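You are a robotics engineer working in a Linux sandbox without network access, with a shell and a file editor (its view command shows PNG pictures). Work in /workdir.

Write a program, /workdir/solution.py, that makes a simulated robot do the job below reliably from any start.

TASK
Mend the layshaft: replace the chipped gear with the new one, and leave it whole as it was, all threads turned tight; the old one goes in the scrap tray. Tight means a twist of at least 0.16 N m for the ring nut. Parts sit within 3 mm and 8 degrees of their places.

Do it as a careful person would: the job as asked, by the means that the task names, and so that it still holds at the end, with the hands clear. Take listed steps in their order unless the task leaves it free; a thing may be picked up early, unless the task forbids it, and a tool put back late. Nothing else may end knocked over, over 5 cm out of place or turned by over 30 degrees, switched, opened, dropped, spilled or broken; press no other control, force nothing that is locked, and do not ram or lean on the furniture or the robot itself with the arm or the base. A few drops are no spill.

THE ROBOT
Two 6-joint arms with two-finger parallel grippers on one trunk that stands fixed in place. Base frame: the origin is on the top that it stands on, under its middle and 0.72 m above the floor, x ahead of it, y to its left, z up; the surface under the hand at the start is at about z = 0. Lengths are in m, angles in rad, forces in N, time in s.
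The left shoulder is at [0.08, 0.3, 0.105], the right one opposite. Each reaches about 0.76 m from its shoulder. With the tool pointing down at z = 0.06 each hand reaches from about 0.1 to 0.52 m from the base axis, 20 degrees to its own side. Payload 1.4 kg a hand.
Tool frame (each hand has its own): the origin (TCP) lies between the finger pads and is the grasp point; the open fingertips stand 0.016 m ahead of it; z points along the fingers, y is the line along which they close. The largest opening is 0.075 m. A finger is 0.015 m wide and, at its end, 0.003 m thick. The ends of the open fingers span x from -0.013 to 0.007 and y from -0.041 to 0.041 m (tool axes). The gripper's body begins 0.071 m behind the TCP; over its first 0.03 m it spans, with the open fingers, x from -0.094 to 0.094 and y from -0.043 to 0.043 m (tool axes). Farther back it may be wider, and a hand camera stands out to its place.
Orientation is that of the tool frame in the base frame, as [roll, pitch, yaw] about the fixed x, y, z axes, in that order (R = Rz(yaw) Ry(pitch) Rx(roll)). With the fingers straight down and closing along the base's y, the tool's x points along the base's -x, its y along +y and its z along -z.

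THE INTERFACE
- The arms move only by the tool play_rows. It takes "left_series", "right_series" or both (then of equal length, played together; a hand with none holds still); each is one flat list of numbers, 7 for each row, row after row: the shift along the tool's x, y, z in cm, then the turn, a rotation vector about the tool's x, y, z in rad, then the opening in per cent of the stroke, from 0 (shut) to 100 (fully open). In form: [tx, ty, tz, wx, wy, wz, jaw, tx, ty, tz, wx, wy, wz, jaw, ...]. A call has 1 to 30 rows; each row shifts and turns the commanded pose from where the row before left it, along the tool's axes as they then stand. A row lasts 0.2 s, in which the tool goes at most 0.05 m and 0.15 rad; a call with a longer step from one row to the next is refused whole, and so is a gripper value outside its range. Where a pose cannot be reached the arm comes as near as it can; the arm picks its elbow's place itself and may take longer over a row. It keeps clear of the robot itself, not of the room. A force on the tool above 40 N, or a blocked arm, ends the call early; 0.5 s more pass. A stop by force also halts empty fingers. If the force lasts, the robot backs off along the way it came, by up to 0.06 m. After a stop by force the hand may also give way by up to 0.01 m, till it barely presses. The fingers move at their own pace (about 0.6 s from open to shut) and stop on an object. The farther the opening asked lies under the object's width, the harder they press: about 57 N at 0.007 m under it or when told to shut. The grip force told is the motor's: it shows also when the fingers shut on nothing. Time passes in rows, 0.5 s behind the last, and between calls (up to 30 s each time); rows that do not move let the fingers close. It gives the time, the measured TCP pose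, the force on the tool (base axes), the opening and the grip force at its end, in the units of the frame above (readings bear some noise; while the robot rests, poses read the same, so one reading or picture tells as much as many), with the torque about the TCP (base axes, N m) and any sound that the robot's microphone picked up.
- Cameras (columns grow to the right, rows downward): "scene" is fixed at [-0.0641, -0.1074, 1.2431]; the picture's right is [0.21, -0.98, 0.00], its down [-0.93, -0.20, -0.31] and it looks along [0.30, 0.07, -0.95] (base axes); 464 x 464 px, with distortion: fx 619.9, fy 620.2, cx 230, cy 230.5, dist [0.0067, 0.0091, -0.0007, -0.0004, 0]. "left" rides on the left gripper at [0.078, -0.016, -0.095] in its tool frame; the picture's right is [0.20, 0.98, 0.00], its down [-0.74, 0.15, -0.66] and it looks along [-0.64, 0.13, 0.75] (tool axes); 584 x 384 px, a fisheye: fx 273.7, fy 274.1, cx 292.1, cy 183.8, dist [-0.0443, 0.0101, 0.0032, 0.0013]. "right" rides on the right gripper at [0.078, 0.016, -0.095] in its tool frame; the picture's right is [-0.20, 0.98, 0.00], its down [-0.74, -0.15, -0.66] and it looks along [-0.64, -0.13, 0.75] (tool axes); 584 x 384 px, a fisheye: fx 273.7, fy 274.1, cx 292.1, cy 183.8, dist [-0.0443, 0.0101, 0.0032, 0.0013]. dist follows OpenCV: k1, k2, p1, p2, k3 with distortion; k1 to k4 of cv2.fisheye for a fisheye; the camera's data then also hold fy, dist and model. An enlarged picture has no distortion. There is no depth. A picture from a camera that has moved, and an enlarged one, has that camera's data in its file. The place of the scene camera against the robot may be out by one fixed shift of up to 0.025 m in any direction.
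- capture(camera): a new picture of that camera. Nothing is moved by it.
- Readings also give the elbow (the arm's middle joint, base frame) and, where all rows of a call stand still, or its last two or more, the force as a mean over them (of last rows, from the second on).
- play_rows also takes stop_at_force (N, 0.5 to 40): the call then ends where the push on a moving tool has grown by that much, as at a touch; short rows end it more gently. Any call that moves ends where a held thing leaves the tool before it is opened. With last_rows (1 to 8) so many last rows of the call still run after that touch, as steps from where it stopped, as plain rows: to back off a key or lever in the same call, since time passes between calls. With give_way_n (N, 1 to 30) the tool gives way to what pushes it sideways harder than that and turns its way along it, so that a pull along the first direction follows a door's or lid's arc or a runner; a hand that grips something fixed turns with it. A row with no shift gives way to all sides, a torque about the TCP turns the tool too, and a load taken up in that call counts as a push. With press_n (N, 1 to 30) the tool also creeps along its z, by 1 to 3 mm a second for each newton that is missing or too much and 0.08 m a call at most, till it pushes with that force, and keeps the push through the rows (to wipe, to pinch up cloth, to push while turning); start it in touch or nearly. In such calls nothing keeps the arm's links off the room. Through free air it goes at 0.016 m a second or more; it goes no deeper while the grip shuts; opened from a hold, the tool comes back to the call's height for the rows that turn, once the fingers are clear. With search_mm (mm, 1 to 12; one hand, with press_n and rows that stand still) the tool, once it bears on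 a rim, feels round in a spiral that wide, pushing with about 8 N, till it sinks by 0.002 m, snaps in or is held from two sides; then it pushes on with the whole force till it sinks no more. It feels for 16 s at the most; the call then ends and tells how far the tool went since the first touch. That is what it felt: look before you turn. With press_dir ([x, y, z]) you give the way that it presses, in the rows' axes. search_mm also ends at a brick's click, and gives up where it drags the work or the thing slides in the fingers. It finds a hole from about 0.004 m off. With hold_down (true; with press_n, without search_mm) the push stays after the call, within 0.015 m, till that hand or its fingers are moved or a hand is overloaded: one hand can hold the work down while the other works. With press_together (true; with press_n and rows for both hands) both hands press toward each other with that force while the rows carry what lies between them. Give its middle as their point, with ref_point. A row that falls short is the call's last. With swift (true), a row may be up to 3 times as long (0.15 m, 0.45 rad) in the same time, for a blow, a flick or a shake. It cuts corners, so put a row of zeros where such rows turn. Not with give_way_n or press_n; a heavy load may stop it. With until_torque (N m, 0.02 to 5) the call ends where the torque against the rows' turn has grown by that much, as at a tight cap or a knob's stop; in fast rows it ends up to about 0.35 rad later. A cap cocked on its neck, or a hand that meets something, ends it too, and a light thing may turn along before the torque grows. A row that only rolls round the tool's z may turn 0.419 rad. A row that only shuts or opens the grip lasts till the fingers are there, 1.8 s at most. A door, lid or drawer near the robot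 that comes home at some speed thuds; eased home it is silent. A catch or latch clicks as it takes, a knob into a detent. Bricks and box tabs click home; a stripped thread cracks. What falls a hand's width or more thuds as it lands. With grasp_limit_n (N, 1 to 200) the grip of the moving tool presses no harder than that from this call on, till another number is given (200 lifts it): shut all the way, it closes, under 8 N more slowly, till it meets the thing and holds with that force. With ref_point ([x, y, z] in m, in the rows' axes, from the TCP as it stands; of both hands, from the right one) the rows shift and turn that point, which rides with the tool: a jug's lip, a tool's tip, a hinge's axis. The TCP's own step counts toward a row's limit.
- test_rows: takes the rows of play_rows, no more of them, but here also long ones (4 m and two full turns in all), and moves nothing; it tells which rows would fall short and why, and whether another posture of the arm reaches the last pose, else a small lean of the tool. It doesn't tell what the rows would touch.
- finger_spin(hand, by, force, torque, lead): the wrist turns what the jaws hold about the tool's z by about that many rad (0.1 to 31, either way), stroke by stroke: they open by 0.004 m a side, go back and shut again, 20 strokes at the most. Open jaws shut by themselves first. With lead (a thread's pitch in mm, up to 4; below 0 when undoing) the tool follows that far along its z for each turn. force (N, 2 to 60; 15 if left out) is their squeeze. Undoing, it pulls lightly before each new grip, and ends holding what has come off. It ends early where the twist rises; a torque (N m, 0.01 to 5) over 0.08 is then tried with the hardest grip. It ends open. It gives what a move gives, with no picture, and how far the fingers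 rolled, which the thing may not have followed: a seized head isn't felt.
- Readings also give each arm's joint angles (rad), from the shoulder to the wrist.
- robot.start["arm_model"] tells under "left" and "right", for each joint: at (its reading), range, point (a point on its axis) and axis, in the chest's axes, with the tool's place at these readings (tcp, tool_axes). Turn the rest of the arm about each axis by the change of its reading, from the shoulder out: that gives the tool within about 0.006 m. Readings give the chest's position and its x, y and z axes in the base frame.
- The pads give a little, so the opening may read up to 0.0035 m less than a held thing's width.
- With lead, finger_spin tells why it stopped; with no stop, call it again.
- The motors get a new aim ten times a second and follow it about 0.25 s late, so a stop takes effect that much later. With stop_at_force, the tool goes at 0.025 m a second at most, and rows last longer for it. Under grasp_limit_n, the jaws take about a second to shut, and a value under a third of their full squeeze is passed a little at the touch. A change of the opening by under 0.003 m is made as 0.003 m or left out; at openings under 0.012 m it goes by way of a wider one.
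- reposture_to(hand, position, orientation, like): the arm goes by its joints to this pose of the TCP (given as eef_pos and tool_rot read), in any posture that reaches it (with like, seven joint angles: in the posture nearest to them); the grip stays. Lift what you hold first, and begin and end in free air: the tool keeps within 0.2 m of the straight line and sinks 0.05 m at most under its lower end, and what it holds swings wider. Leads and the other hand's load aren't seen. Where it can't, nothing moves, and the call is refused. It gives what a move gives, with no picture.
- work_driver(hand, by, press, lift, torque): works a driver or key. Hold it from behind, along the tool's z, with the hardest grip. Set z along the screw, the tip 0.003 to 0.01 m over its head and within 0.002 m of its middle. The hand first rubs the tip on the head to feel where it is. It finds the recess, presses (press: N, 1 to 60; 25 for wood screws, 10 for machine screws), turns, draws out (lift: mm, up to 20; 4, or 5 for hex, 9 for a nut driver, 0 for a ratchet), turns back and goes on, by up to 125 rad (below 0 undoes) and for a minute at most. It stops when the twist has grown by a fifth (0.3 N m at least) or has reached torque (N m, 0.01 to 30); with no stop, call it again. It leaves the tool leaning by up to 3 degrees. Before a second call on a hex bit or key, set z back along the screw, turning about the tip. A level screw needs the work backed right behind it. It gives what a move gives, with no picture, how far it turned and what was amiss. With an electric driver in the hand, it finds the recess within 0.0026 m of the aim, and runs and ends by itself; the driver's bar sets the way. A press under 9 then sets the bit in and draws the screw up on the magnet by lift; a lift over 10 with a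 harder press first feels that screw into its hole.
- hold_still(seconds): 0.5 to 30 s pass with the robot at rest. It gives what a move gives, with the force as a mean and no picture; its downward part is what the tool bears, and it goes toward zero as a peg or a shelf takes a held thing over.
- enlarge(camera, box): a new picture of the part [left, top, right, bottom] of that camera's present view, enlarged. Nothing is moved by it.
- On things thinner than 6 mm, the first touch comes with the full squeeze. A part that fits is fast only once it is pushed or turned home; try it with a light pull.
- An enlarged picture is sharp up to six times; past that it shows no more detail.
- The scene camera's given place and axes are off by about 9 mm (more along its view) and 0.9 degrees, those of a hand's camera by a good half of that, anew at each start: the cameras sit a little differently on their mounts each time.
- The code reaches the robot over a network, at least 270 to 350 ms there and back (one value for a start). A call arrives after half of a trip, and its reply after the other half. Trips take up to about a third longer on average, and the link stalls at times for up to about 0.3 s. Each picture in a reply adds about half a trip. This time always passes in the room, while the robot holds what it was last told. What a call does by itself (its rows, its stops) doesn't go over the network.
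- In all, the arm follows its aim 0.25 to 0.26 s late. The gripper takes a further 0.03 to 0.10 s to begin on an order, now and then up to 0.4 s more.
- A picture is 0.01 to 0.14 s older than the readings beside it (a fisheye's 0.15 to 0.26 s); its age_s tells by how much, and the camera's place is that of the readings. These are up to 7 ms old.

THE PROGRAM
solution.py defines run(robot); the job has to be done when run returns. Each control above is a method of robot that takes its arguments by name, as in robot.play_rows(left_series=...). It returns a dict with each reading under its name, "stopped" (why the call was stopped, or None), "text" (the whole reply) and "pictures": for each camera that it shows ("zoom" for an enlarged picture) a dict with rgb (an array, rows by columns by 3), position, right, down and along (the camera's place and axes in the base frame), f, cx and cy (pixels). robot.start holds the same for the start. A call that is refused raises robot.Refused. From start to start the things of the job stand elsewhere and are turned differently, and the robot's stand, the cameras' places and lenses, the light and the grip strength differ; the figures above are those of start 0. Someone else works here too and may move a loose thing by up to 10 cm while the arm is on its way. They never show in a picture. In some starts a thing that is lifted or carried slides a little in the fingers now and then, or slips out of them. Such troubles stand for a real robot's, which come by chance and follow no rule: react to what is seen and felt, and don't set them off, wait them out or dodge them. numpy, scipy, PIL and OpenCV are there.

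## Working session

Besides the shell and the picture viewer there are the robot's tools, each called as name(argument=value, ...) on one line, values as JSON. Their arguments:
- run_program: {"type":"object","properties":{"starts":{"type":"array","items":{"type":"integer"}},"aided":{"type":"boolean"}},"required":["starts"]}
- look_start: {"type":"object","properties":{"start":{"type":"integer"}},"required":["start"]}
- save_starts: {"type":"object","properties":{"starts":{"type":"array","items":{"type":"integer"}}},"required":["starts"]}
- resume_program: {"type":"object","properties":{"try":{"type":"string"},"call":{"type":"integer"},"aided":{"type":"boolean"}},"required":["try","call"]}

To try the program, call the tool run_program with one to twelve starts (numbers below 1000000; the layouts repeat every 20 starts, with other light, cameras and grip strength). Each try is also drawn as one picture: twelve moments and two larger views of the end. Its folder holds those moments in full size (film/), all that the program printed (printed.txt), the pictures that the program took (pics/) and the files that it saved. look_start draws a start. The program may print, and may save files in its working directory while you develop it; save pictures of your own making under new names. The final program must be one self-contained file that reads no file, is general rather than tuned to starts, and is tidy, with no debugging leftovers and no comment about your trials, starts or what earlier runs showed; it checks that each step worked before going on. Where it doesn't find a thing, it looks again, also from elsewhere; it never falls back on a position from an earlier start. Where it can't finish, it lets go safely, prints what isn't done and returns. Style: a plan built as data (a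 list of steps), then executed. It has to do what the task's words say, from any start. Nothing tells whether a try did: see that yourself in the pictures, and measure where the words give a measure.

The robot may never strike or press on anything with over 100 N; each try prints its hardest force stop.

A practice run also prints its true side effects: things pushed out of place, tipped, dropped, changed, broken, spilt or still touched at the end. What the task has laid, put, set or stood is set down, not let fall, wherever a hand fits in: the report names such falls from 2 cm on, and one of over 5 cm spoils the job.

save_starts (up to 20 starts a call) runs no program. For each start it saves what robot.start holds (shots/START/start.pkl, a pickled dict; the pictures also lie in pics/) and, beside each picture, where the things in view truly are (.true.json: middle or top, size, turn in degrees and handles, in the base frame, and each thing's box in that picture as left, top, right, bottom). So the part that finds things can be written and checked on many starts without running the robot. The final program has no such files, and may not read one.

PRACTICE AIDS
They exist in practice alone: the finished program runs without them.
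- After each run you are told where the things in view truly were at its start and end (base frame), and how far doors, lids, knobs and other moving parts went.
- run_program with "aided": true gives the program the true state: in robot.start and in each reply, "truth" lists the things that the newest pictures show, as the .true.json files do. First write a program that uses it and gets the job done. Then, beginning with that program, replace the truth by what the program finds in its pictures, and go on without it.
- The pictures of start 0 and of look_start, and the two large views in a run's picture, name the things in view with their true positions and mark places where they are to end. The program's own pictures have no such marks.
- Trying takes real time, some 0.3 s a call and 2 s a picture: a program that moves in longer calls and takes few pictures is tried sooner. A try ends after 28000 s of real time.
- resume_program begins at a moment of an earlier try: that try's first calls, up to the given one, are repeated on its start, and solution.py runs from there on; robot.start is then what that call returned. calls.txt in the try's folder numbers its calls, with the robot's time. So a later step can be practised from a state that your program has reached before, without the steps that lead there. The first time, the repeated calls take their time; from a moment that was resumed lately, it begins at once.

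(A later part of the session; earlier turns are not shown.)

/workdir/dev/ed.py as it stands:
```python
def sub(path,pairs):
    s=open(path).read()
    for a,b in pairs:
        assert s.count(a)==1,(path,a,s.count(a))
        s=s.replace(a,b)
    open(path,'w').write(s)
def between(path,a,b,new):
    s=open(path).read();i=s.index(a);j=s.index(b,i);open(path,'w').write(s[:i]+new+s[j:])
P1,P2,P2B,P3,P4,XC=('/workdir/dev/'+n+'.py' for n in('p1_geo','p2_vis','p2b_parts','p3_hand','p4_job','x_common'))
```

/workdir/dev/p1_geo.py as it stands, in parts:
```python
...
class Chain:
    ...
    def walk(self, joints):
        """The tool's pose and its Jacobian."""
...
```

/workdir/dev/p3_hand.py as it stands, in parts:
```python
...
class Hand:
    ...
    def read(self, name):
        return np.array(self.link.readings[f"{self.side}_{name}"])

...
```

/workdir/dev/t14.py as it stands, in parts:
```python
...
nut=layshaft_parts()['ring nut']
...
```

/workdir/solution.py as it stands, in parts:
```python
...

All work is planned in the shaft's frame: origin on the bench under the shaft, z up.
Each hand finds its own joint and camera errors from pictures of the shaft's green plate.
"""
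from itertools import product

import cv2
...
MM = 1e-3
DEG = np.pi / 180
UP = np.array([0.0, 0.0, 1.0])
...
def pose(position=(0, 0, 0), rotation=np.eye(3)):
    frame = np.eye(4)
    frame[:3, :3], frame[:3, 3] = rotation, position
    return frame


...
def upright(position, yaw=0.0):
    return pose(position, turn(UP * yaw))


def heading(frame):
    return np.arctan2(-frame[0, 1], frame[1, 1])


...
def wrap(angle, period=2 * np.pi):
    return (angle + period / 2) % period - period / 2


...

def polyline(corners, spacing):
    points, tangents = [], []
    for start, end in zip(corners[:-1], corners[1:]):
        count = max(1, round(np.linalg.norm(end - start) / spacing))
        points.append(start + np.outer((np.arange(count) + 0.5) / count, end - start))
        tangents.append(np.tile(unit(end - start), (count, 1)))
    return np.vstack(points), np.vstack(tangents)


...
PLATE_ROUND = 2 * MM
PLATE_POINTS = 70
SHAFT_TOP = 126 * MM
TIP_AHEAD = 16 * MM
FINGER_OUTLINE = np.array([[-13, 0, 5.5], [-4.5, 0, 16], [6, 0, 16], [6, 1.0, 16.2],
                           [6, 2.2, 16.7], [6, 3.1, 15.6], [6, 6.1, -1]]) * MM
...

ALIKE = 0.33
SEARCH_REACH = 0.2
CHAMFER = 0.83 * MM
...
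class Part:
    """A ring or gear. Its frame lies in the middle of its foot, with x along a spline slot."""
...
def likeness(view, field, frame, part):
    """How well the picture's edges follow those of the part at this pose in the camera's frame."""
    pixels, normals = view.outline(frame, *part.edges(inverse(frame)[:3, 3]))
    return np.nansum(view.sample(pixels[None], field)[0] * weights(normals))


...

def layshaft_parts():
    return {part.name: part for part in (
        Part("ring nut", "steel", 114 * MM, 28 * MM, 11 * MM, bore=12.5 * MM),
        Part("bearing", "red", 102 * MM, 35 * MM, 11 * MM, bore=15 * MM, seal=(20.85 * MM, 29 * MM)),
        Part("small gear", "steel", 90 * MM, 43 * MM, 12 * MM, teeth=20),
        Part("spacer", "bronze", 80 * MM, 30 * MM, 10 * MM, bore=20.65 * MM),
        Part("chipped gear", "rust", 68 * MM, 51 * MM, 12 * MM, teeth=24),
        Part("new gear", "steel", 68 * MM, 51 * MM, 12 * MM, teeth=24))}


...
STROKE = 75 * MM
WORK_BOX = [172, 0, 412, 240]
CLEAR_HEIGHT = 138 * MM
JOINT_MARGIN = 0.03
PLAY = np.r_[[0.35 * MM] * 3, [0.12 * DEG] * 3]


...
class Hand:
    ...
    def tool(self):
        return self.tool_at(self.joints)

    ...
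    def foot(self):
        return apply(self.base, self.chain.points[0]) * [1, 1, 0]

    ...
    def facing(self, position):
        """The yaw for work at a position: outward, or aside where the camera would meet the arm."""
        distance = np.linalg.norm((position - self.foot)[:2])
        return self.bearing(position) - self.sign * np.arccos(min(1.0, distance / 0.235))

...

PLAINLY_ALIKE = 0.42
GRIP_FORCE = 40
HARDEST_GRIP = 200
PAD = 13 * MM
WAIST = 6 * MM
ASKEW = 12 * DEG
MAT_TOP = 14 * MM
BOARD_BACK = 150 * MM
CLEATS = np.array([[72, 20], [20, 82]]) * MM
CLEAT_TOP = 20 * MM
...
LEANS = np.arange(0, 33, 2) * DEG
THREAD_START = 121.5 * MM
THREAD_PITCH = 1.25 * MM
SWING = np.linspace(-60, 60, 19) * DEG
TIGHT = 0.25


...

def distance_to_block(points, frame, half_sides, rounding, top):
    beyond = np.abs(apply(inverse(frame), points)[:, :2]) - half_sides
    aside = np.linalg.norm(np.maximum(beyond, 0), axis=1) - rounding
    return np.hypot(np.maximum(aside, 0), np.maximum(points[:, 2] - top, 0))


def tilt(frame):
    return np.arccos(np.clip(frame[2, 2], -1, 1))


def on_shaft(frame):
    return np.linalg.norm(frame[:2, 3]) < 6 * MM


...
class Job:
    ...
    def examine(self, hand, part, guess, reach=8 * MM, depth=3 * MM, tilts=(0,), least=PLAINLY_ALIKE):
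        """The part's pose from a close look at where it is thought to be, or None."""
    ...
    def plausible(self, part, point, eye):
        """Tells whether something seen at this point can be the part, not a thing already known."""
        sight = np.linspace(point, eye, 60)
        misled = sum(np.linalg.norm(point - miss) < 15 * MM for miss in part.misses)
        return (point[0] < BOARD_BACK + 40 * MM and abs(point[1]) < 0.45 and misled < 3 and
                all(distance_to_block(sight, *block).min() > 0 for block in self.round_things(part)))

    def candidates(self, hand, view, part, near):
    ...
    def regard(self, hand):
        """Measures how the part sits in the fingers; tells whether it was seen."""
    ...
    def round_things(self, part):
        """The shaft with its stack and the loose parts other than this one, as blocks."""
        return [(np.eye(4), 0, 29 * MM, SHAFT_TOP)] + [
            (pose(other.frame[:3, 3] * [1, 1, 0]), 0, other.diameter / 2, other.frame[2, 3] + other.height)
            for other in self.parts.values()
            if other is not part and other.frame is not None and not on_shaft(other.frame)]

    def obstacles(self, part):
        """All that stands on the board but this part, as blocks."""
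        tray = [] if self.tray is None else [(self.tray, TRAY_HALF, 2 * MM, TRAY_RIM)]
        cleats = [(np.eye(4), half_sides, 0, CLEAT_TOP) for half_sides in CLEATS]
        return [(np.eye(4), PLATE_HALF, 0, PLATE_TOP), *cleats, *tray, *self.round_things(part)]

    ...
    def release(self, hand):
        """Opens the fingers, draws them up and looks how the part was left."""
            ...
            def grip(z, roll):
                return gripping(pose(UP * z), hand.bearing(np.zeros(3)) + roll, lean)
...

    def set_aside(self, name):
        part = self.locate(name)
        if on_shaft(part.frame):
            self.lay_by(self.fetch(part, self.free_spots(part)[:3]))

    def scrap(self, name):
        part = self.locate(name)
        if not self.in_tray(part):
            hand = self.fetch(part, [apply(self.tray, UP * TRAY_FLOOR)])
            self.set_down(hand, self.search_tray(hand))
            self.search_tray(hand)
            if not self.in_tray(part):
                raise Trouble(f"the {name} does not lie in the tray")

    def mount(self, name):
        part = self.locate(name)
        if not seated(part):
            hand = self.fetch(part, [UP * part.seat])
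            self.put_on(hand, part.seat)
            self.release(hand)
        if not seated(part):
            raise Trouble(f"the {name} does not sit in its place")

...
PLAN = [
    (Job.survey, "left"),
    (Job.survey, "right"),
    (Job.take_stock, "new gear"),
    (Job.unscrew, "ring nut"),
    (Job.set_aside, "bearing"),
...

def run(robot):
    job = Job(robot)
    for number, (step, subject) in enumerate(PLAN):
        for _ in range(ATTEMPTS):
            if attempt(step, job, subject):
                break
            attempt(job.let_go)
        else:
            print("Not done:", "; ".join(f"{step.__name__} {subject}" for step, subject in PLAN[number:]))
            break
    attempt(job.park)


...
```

resume_program(try="026_start78", call=475, aided=true)

```text
start 78: the program ran to its end; ended at 976 s after 33 calls; force stops 0; side effects: none; picture: runs/029_start78/film.png
truly, at the start (base frame, m): large gear middle [0.32, 0.05, 0.052], turned -90.0 degrees; new gear middle [0.322, -0.097, 0.018], turned 17.0 degrees; small gear middle [0.32, 0.05, 0.096], turned -90.0 degrees; shaft bearing middle [0.32, 0.05, 0.108], turned -90.0 degrees; ring nut middle [0.32, 0.05, 0.119], turned -90.0 degrees; chipped gear middle [0.32, 0.05, 0.074], turned -90.0 degrees; scrap tray top [0.34, -0.24, 0.016], turned -90.0 degrees; scrap tray middle [0.34, -0.24, 0.026], turned -90.0 degrees; gearbox board middle [0.325, 0.05, 0.01], turned -90.0 degrees; splined shaft middle [0.32, 0.05, 0.069], turned -90.0 degrees; leaflet middle [0.587, 0.068, 0.133], turned -90.0 degrees; mudguard middle [0.503, -0.598, 0.069], turned -90.0 degrees; old engine middle [0.336, -0.706, 0.132], turned -90.0 degrees; polish pot middle [0.656,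 -0.645, 0.015], turned -90.0 degrees
truly, at the end (base frame, m): large gear middle [0.32, 0.05, 0.052], turned -90.0 degrees; new gear middle [0.32, 0.05, 0.074], turned 30.0 degrees; small gear middle [0.32, 0.05, 0.096], turned -90.0 degrees; bronze spacer middle [0.32, 0.051, 0.085], turned -90.0 degrees; shaft bearing middle [0.32, 0.05, 0.108], turned -90.0 degrees; ring nut middle [0.32, 0.05, 0.119], turned -55.0 degrees; chipped gear middle [0.336, -0.242, 0.022], turned -132.0 degrees; scrap tray top [0.34, -0.24, 0.016], turned -90.0 degrees; splined shaft middle [0.32, 0.05, 0.069], turned -90.0 degrees; scrap tray middle [0.34, -0.24, 0.026], turned -90.0 degrees; gearbox board middle [0.325, 0.05, 0.01], turned -90.0 degrees; leaflet middle [0.587, 0.068, 0.133], turned -90.0 degrees; mudguard middle [0.503, -0.598, 0.069], turned -90.0 degrees; old engine middle [0.336, -0.706, 0.132], turned -90.0 degrees; polish pot middle [0.656, -0.645, 0.015], turned -90.0 degrees
-0.4:0.15 -1.3:0.35 -3.5:0.34 -5.7:0.27 -7.2:0.36 -8.4:0.51 -10.1:0.56 -11.8:0.63 -13.7:0.60 -15.9:0.55 -18.4:0.49 -20.8:0.43 -22.8:0.39 -25.1:0.37 -27.1:0.45 -28.5:0.49 -30.2:0.66 -31.6:0.67 -33.6:0.72 -35.5:0.63
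```

```bash
cd /workdir; cat > dev/final.sh <<'E'
cd /workdir; cat dev/p1_geo.py dev/p2_vis.py dev/p2b_parts.py dev/p3_hand.py dev/p4_job.py > solution.py
E
sh dev/final.sh; python3 - <<'E'
import re,ast
s=open('/workdir/solution.py').read()
t=ast.parse(s)
names=set()
for n in ast.walk(t):
    if isinstance(n,(ast.FunctionDef,ast.ClassDef)): names.add(n.name)
    if isinstance(n,ast.Name) and isinstance(n.ctx,ast.Store): names.add(n.id)
    if isinstance(n,ast.Attribute) and isinstance(n.ctx,ast.Store): names.add(n.attr)
    if isinstance(n,ast.arg): names.add(n.arg)
    if isinstance(n,ast.alias): names.add(n.asname or n.name)
print('once:',[n for n in names if len(re.findall(r'\b'+n+r'\b',s))<2])
for f in ast.walk(t):
    if isinstance(f,ast.FunctionDef):
        st={n.id for n in ast.walk(f) if isinstance(n,ast.Name) and isinstance(n.ctx,ast.Store)}|{a.arg for a in f.args.args}
        ld={n.id for n in ast.walk(f) if isinstance(n,ast.Name) and isinstance(n.ctx,ast.Load)}
        if st-ld-{'_','self'}: print('unused in',f.name,st-ld)
for i,l in enumerate(s.split('\n'),1):
    if len(l)>100: print(i,len(l),l)
print('no doc:',[f.name for f in ast.walk(t) if isinstance(f,ast.FunctionDef) and not ast.get_docstring(f) and f.end_lineno-f.lineno>4])
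E
```

```text
once: []
267 101     return np.sort((np.c_[points[:, :2], -points[:, :2]] > np.tile(half_sides, 2) - 2.1 * MM).sum(0))
404 102         yield points, tangents, np.cos(slopes) * np.cross(tangents, UP)[:, None] + np.sin(slopes) * UP
481 107         return (points + (eye - points) * (middle - points)[:, 2:] / (eye - points)[:, 2:] - middle)[:, :2]
537 101         frame = max((frame @ upright(0, 2 * np.pi * k / part.teeth) for k in range(part.teeth // 2)),
588 101         Part("bearing", "red", 102 * MM, 35 * MM, 11 * MM, bore=15 * MM, seal=(20.85 * MM, 29 * MM)),
940 102     finger = np.array([[-5, 3, 16], [6, 3, 16], [-15, 7, 3], [7, 7, 3], [-30, 14, -24], [7, 14, -24]])
961 103     return np.linalg.norm(part.frame[:3, 3] - UP * part.seat) < 2.2 * MM and tilt(part.frame) < 4 * DEG
1018 102         return min(self.hands.values(), key=lambda hand: np.linalg.norm(hand.foot[:2] - position[:2]))
1022 102     def examine(self, hand, part, guess, reach=8 * MM, depth=3 * MM, tilts=(0,), least=PLAINLY_ALIKE):
1067 101                 all(distance_to_block(sight, *block).min() > 0 for block in self.round_things(part)))
1088 102         """The part of that name, searched for if its place is not known, and laid flat if need be."""
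1102 103         near = self.tray[:3, 3] if self.tray is not None else self.hands["right"].foot * [-0.1, 0.7, 0]
1129 106             frame = self.examine(hand, part, guess, 12 * MM, 12 * MM, np.arange(-24, 25, 12) * DEG, ALIKE)
1139 107             (pose(other.frame[:3, 3] * [1, 1, 0]), 0, other.diameter / 2, other.frame[2, 3] + other.height)
1153 101         to_leaflet = (max(BOARD_BACK, under[0, 0] + 10 * MM) + points[:, 2] / 2 - points[:, 0]).min()
1154 108         return min([to_leaflet] + [distance_to_block(points, *block).min() for block in self.obstacles(part)
1159 106         blocks = self.obstacles(part) + [(pose(spot * [1, 1, 0]), 0, 25 * MM, 1) for spot in self.blocked]
1178 101                 stretch = max(np.linalg.norm((tool[:3, 3] - hand.foot)[:2]) for tool in (start, end))
1179 104                 cost = (lean + 0.1 * abs(roll) + 0.4 * abs(wrap(heading(end) - hand.facing(end[:3, 3])))
1189 103         """Takes a part from wherever it is, in a grip fit for one of the positions; gives the hand."""
1425 101         """Runs the nut down its thread till it resists a new grip with more than the twist asked."""
1431 102             if not self.regard(hand) or np.linalg.norm(nut.frame[:3, 3] - UP * THREAD_START) > 2 * MM:
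1489 106             print("Not done:", "; ".join(f"{step.__name__} {subject}" for step, subject in PLAN[number:]))
no doc: ['polyline', 'layshaft_parts', 'run', '__init__', '__init__', '__init__', 'score', 'call', '__init__', '__init__', 'scrap', 'mount', 'sighting']
```

```bash
cd /workdir; cp solution.py dev/solution_before_tidy.py; python3 - <<'E'
exec(open('/workdir/dev/ed.py').read())
sub(P1,[
('''All work is planned in the shaft's frame: origin on the bench under the shaft, z up.
Each hand finds its own joint and camera errors from pictures of the shaft's green plate.
"""''','''All work is planned in the shaft's frame: origin on the bench under the shaft, z up.
Each hand finds its own joint and camera errors from pictures of the shaft's green plate.
Parts are found by fitting their outlines to the hand cameras' pictures, before each grip,
in the fingers and after each release. The steps are listed in PLAN, at the end.
"""'''),
])
sub(P2,[
('''    return np.sort((np.c_[points[:, :2], -points[:, :2]] > np.tile(half_sides, 2) - 2.1 * MM).sum(0))
''','''    outward = np.c_[points[:, :2], -points[:, :2]]
    return np.sort((outward > np.tile(half_sides, 2) - 2.1 * MM).sum(0))
'''),
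('''def polyline(corners, spacing):
''','''def polyline(corners, spacing):
    """Evenly spaced points along a line through these corners, and its tangents there."""
'''),
('''PLATE_POINTS = 70
''','''PLATE_POINTS = 70  # edge points that must agree with a camera pose
'''),
('''TIP_AHEAD = 16 * MM
''','''TIP_AHEAD = 16 * MM  # from the TCP to the fingertips
'''),
])
sub(P2B,[
('''ALIKE = 0.33
''','''ALIKE = 0.33  # least likeness of a part that is known to be there
PLAINLY_ALIKE = 0.42  # least likeness where something else could pass for it
'''),
('''        yield points, tangents, np.cos(slopes) * np.cross(tangents, UP)[:, None] + np.sin(slopes) * UP
''','''        outward = np.cross(tangents, UP)[:, None]
        yield points, tangents, np.cos(slopes) * outward + np.sin(slopes) * UP
'''),
('''        return (points + (eye - points) * (middle - points)[:, 2:] / (eye - points)[:, 2:] - middle)[:, :2]
''','''        rays = eye - points
        return (points + rays * (middle - points)[:, 2:] / rays[:, 2:] - middle)[:, :2]
'''),
('''        frame = max((frame @ upright(0, 2 * np.pi * k / part.teeth) for k in range(part.teeth // 2)),
                    key=lambda turned: likeness(view, field, turned, part))
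''','''        turns = [frame @ upright(0, 2 * np.pi * k / part.teeth) for k in range(part.teeth // 2)]
        frame = max(turns, key=lambda turned: likeness(view, field, turned, part))
'''),
('''def layshaft_parts():
''','''def layshaft_parts():
    """The parts that are handled, by name, with the heights at which they sit on the shaft."""
'''),
('''        Part("bearing", "red", 102 * MM, 35 * MM, 11 * MM, bore=15 * MM, seal=(20.85 * MM, 29 * MM)),
''','''        Part("bearing", "red", 102 * MM, 35 * MM, 11 * MM, bore=15 * MM,
             seal=(20.85 * MM, 29 * MM)),
'''),
])
sub(P3,[
('''WORK_BOX = [172, 0, 412, 240]
CLEAR_HEIGHT = 138 * MM
''','''WORK_BOX = [172, 0, 412, 240]  # the part of a hand's picture round its fingertips
CLEAR_HEIGHT = 138 * MM  # fingertips pass over the shaft at this height
'''),
('''PLAY = np.r_[[0.35 * MM] * 3, [0.12 * DEG] * 3]
''','''PLAY = np.r_[[0.35 * MM] * 3, [0.12 * DEG] * 3]  # how far a calibrated hand may still be out
'''),
])
sub(P4,[
('''PLAINLY_ALIKE = 0.42
''',''),
('''PAD = 13 * MM
WAIST = 6 * MM
''','''PAD = 13 * MM  # from the TCP to where the fingers bear on a part
WAIST = 6 * MM  # from a part's foot to where it is held
'''),
('''BOARD_BACK = 150 * MM
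''','''BOARD_BACK = 150 * MM  # beyond this, tall things may stand
'''),
('''THREAD_START = 121.5 * MM
''','''THREAD_START = 121.5 * MM  # height of the nut's foot where it meets its thread
'''),
('''SWING = np.linspace(-60, 60, 19) * DEG
TIGHT = 0.22
''','''SWING = np.linspace(-60, 60, 19) * DEG  # the hand's rolls in one stroke on the nut
TIGHT = 0.25  # N m beyond the wrist's friction; the job asks for 0.16
'''),
('''    finger = np.array([[-5, 3, 16], [6, 3, 16], [-15, 7, 3], [7, 7, 3], [-30, 14, -24], [7, 14, -24]])
    finger = finger * MM + [0, opening / 2, 0]
''','''    finger = [[-5, 3, 16], [6, 3, 16], [-15, 7, 3], [7, 7, 3], [-30, 14, -24], [7, 14, -24]]
    finger = np.array(finger) * MM + [0, opening / 2, 0]
'''),
('''def distance_to_block(points, frame, half_sides, rounding, top):
''','''def distance_to_block(points, frame, half_sides, rounding, top):
    """How far points are from an upright block with rounded corners."""
'''),
('''    return np.linalg.norm(part.frame[:3, 3] - UP * part.seat) < 2.2 * MM and tilt(part.frame) < 4 * DEG
''','''    off = np.linalg.norm(part.frame[:3, 3] - UP * part.seat)
    return off < 2.2 * MM and tilt(part.frame) < 4 * DEG
'''),
('''        return min(self.hands.values(), key=lambda hand: np.linalg.norm(hand.foot[:2] - position[:2]))
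''','''        return min(self.hands.values(),
                   key=lambda hand: np.linalg.norm(hand.foot[:2] - position[:2]))
'''),
('''    def examine(self, hand, part, guess, reach=8 * MM, depth=3 * MM, tilts=(0,), least=PLAINLY_ALIKE):
''','''    def examine(self, hand, part, guess, reach=8 * MM, depth=3 * MM, tilts=(0,),
                least=PLAINLY_ALIKE):
'''),
('''        return (point[0] < BOARD_BACK + 40 * MM and abs(point[1]) < 0.45 and misled < 3 and
                all(distance_to_block(sight, *block).min() > 0 for block in self.round_things(part)))
''','''        free = all(distance_to_block(sight, *block).min() > 0 for block in self.round_things(part))
        return point[0] < BOARD_BACK + 40 * MM and abs(point[1]) < 0.45 and misled < 3 and free
'''),
('''        """The part of that name, searched for if its place is not known, and laid flat if need be."""
''','''        """The part of that name: searched for if its place is not known, laid flat if askew."""
'''),
('''        near = self.tray[:3, 3] if self.tray is not None else self.hands["right"].foot * [-0.1, 0.7, 0]
''','''        near = self.hands["right"].foot * [-0.1, 0.7, 0] if self.tray is None else self.tray[:3, 3]
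'''),
('''            frame = self.examine(hand, part, guess, 12 * MM, 12 * MM, np.arange(-24, 25, 12) * DEG, ALIKE)
''','''            tilts = np.arange(-24, 25, 12) * DEG
            frame = self.examine(hand, part, guess, 12 * MM, 12 * MM, tilts, ALIKE)
'''),
('''        return [(np.eye(4), 0, 29 * MM, SHAFT_TOP)] + [
            (pose(other.frame[:3, 3] * [1, 1, 0]), 0, other.diameter / 2, other.frame[2, 3] + other.height)
            for other in self.parts.values()
            if other is not part and other.frame is not None and not on_shaft(other.frame)]
''','''        blocks = [(np.eye(4), 0, 29 * MM, SHAFT_TOP)]
        for other in self.parts.values():
            if other is not part and other.frame is not None and not on_shaft(other.frame):
                x, y, z = other.frame[:3, 3]
                blocks.append((pose([x, y, 0]), 0, other.diameter / 2, z + other.height))
        return blocks
'''),
('''        to_leaflet = (max(BOARD_BACK, under[0, 0] + 10 * MM) + points[:, 2] / 2 - points[:, 0]).min()
        return min([to_leaflet] + [distance_to_block(points, *block).min() for block in self.obstacles(part)
                                   if distance_to_block(under, *block)[0] > 0])
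''','''        back = max(BOARD_BACK, under[0, 0] + 10 * MM) + points[:, 2] / 2
        gaps = [distance_to_block(points, *block).min() for block in self.obstacles(part)
                if distance_to_block(under, *block)[0] > 0]
        return min([(back - points[:, 0]).min(), *gaps])
'''),
('''        blocks = self.obstacles(part) + [(pose(spot * [1, 1, 0]), 0, 25 * MM, 1) for spot in self.blocked]
''','''        blocks = self.obstacles(part)
        blocks += [(pose(spot * [1, 1, 0]), 0, 25 * MM, 1) for spot in self.blocked]
'''),
('''                stretch = max(np.linalg.norm((tool[:3, 3] - hand.foot)[:2]) for tool in (start, end))
                cost = (lean + 0.1 * abs(roll) + 0.4 * abs(wrap(heading(end) - hand.facing(end[:3, 3])))
                        + 40 * max(0, 15 * MM - clearance) + 10 * max(0, stretch - 0.43)
                        + 2 * DEG * (hand is not self.busy))
''','''                stretch = max(np.linalg.norm(tool[:2, 3] - hand.foot[:2]) for tool in (start, end))
                end_roll = wrap(heading(end) - hand.facing(end[:3, 3]))
                cost = (lean + 0.1 * abs(roll) + 0.4 * abs(end_roll)
                        + 40 * max(0, 15 * MM - clearance) + 10 * max(0, stretch - 0.43)
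                        + 2 * DEG * (hand is not self.busy))
'''),
('''        """Takes a part from wherever it is, in a grip fit for one of the positions; gives the hand."""
''','''        """Takes a part in a grip that is fit for one of the positions; gives the hand."""
'''),
('''    def set_aside(self, name):
''','''    def set_aside(self, name):
        """Draws a part off the shaft and lays it on the mat."""
'''),
('''    def scrap(self, name):
''','''    def scrap(self, name):
        """Lays a part in the scrap tray."""
'''),
('''    def mount(self, name):
''','''    def mount(self, name):
        """Puts a part on the shaft, down to its seat."""
'''),
('''        """Runs the nut down its thread till it resists a new grip with more than the twist asked."""
''','''        """Runs the nut down its thread till it withstands the twist TIGHT in a new grip."""
'''),
('''            if not self.regard(hand) or np.linalg.norm(nut.frame[:3, 3] - UP * THREAD_START) > 2 * MM:
''','''            seen = self.regard(hand)
            if not seen or np.linalg.norm(nut.frame[:3, 3] - UP * THREAD_START) > 2 * MM:
'''),
('''def run(robot):
''','''def run(robot):
    """Works through the plan; a step that fails is begun again, with the hands empty."""
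'''),
('''            print("Not done:", "; ".join(f"{step.__name__} {subject}" for step, subject in PLAN[number:]))
''','''            left = [f"{step.__name__} {subject}" for step, subject in PLAN[number:]]
            print("Not done:", "; ".join(left))
'''),
])
E
sh dev/final.sh; python3 -c "import solution"; awk 'length>100{print FILENAME": "FNR": "length}' solution.py; wc -l solution.py; grep -n "open(\|pickle\|truth\|print(\|import " solution.py
```

```text
solution.py: 949: 102
solution.py: 970: 103
solution.py: 1027: 102
solution.py: 1031: 102
solution.py: 1076: 101
solution.py: 1097: 102
solution.py: 1111: 103
solution.py: 1138: 106
solution.py: 1148: 107
solution.py: 1162: 101
solution.py: 1163: 108
solution.py: 1168: 106
solution.py: 1187: 101
solution.py: 1188: 104
solution.py: 1198: 103
solution.py: 1434: 101
solution.py: 1440: 102
solution.py: 1498: 106
1500 solution.py
8:from itertools import product
10:import cv2
11:import numpy as np
12:from scipy.ndimage import gaussian_filter1d
13:from scipy.optimize import least_squares
14:from scipy.spatial.transform import Rotation
1485:        print(f"{action.__name__}: {trouble}")
1498:            print("Not done:", "; ".join(f"{step.__name__} {subject}" for step, subject in PLAN[number:]))Traceback (most recent call last):
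  File "<stdin>", line 64, in <module>
  File "<string>", line 4, in sub
AssertionError: ('/workdir/dev/p4_job.py', 'SWING = np.linspace(-60, 60, 19) * DEG\nTIGHT = 0.22\n', 0)
```

```bash
cd /workdir; python3 - <<'E'
exec(open('/workdir/dev/ed.py').read())
sub(P4,[
('''PLAINLY_ALIKE = 0.42
''',''),
('''PAD = 13 * MM
WAIST = 6 * MM
''','''PAD = 13 * MM  # from the TCP to where the fingers bear on a part
WAIST = 6 * MM  # from a part's foot to where it is held
'''),
('''BOARD_BACK = 150 * MM
''','''BOARD_BACK = 150 * MM  # beyond this, tall things may stand
'''),
('''THREAD_START = 121.5 * MM
''','''THREAD_START = 121.5 * MM  # height of the nut's foot where it meets its thread
'''),
('''SWING = np.linspace(-60, 60, 19) * DEG
TIGHT = 0.25
''','''SWING = np.linspace(-60, 60, 19) * DEG  # the hand's rolls in one stroke on the nut
TIGHT = 0.25  # N m beyond the wrist's friction; the job asks for 0.16
'''),
('''    finger = np.array([[-5, 3, 16], [6, 3, 16], [-15, 7, 3], [7, 7, 3], [-30, 14, -24], [7, 14, -24]])
    finger = finger * MM + [0, opening / 2, 0]
''','''    finger = [[-5, 3, 16], [6, 3, 16], [-15, 7, 3], [7, 7, 3], [-30, 14, -24], [7, 14, -24]]
    finger = np.array(finger) * MM + [0, opening / 2, 0]
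'''),
('''def distance_to_block(points, frame, half_sides, rounding, top):
''','''def distance_to_block(points, frame, half_sides, rounding, top):
    """How far points are from an upright block with rounded corners."""
'''),
('''    return np.linalg.norm(part.frame[:3, 3] - UP * part.seat) < 2.2 * MM and tilt(part.frame) < 4 * DEG
''','''    off = np.linalg.norm(part.frame[:3, 3] - UP * part.seat)
    return off < 2.2 * MM and tilt(part.frame) < 4 * DEG
'''),
('''        return min(self.hands.values(), key=lambda hand: np.linalg.norm(hand.foot[:2] - position[:2]))
''','''        return min(self.hands.values(),
                   key=lambda hand: np.linalg.norm(hand.foot[:2] - position[:2]))
'''),
('''    def examine(self, hand, part, guess, reach=8 * MM, depth=3 * MM, tilts=(0,), least=PLAINLY_ALIKE):
''','''    def examine(self, hand, part, guess, reach=8 * MM, depth=3 * MM, tilts=(0,),
                least=PLAINLY_ALIKE):
'''),
('''        return (point[0] < BOARD_BACK + 40 * MM and abs(point[1]) < 0.45 and misled < 3 and
                all(distance_to_block(sight, *block).min() > 0 for block in self.round_things(part)))
''','''        free = all(distance_to_block(sight, *block).min() > 0 for block in self.round_things(part))
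        return point[0] < BOARD_BACK + 40 * MM and abs(point[1]) < 0.45 and misled < 3 and free
'''),
('''        """The part of that name, searched for if its place is not known, and laid flat if need be."""
''','''        """The part of that name: searched for if its place is not known, laid flat if askew."""
'''),
('''        near = self.tray[:3, 3] if self.tray is not None else self.hands["right"].foot * [-0.1, 0.7, 0]
''','''        near = self.hands["right"].foot * [-0.1, 0.7, 0] if self.tray is None else self.tray[:3, 3]
'''),
('''            frame = self.examine(hand, part, guess, 12 * MM, 12 * MM, np.arange(-24, 25, 12) * DEG, ALIKE)
''','''            tilts = np.arange(-24, 25, 12) * DEG
            frame = self.examine(hand, part, guess, 12 * MM, 12 * MM, tilts, ALIKE)
'''),
('''        return [(np.eye(4), 0, 29 * MM, SHAFT_TOP)] + [
            (pose(other.frame[:3, 3] * [1, 1, 0]), 0, other.diameter / 2, other.frame[2, 3] + other.height)
            for other in self.parts.values()
            if other is not part and other.frame is not None and not on_shaft(other.frame)]
''','''        blocks = [(np.eye(4), 0, 29 * MM, SHAFT_TOP)]
        for other in self.parts.values():
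            if other is not part and other.frame is not None and not on_shaft(other.frame):
                x, y, z = other.frame[:3, 3]
                blocks.append((pose([x, y, 0]), 0, other.diameter / 2, z + other.height))
        return blocks
'''),
('''        to_leaflet = (max(BOARD_BACK, under[0, 0] + 10 * MM) + points[:, 2] / 2 - points[:, 0]).min()
        return min([to_leaflet] + [distance_to_block(points, *block).min() for block in self.obstacles(part)
                                   if distance_to_block(under, *block)[0] > 0])
''','''        back = max(BOARD_BACK, under[0, 0] + 10 * MM) + points[:, 2] / 2
        gaps = [distance_to_block(points, *block).min() for block in self.obstacles(part)
                if distance_to_block(under, *block)[0] > 0]
        return min([(back - points[:, 0]).min(), *gaps])
'''),
('''        blocks = self.obstacles(part) + [(pose(spot * [1, 1, 0]), 0, 25 * MM, 1) for spot in self.blocked]
''','''        blocks = self.obstacles(part)
        blocks += [(pose(spot * [1, 1, 0]), 0, 25 * MM, 1) for spot in self.blocked]
'''),
('''                stretch = max(np.linalg.norm((tool[:3, 3] - hand.foot)[:2]) for tool in (start, end))
                cost = (lean + 0.1 * abs(roll) + 0.4 * abs(wrap(heading(end) - hand.facing(end[:3, 3])))
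                        + 40 * max(0, 15 * MM - clearance) + 10 * max(0, stretch - 0.43)
                        + 2 * DEG * (hand is not self.busy))
''','''                stretch = max(np.linalg.norm(tool[:2, 3] - hand.foot[:2]) for tool in (start, end))
                end_roll = wrap(heading(end) - hand.facing(end[:3, 3]))
                cost = (lean + 0.1 * abs(roll) + 0.4 * abs(end_roll)
                        + 40 * max(0, 15 * MM - clearance) + 10 * max(0, stretch - 0.43)
                        + 2 * DEG * (hand is not self.busy))
'''),
('''        """Takes a part from wherever it is, in a grip fit for one of the positions; gives the hand."""
''','''        """Takes a part in a grip that is fit for one of the positions; gives the hand."""
'''),
('''    def set_aside(self, name):
''','''    def set_aside(self, name):
        """Draws a part off the shaft and lays it on the mat."""
'''),
('''    def scrap(self, name):
''','''    def scrap(self, name):
        """Lays a part in the scrap tray."""
'''),
('''    def mount(self, name):
''','''    def mount(self, name):
        """Puts a part on the shaft, down to its seat."""
'''),
('''        """Runs the nut down its thread till it resists a new grip with more than the twist asked."""
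''','''        """Runs the nut down its thread till it withstands the twist TIGHT in a new grip."""
'''),
('''            if not self.regard(hand) or np.linalg.norm(nut.frame[:3, 3] - UP * THREAD_START) > 2 * MM:
''','''            seen = self.regard(hand)
            if not seen or np.linalg.norm(nut.frame[:3, 3] - UP * THREAD_START) > 2 * MM:
'''),
('''def run(robot):
''','''def run(robot):
    """Works through the plan; a step that fails is begun again, with the hands empty."""
'''),
('''            print("Not done:", "; ".join(f"{step.__name__} {subject}" for step, subject in PLAN[number:]))
''','''            left = [f"{step.__name__} {subject}" for step, subject in PLAN[number:]]
            print("Not done:", "; ".join(left))
'''),
])
E
sh dev/final.sh; python3 -c "import solution"; awk 'length>100{print FILENAME": "FNR": "length}' solution.py; wc -l solution.py; grep -n "open(\|pickle\|truth\|print(" solution.py; ls runs/026_start69 runs/026_start69/film
```

```text
1515 solution.py
1498:        print(f"{action.__name__}: {trouble}")
1513:            print("Not done:", "; ".join(left))
runs/026_start69:
calls.txt
debug.txt
film
film.png
log.pkl
pics
printed.txt
solution.py
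state.pkl

runs/026_start69/film:
00_0s.png
01_34s.png
02_69s.png
03_110s.png
04_161s.png
05_236s.png
06_326s.png
07_450s.png
08_621s.png
09_729s.png
10_860s.png
11_973s.png
```

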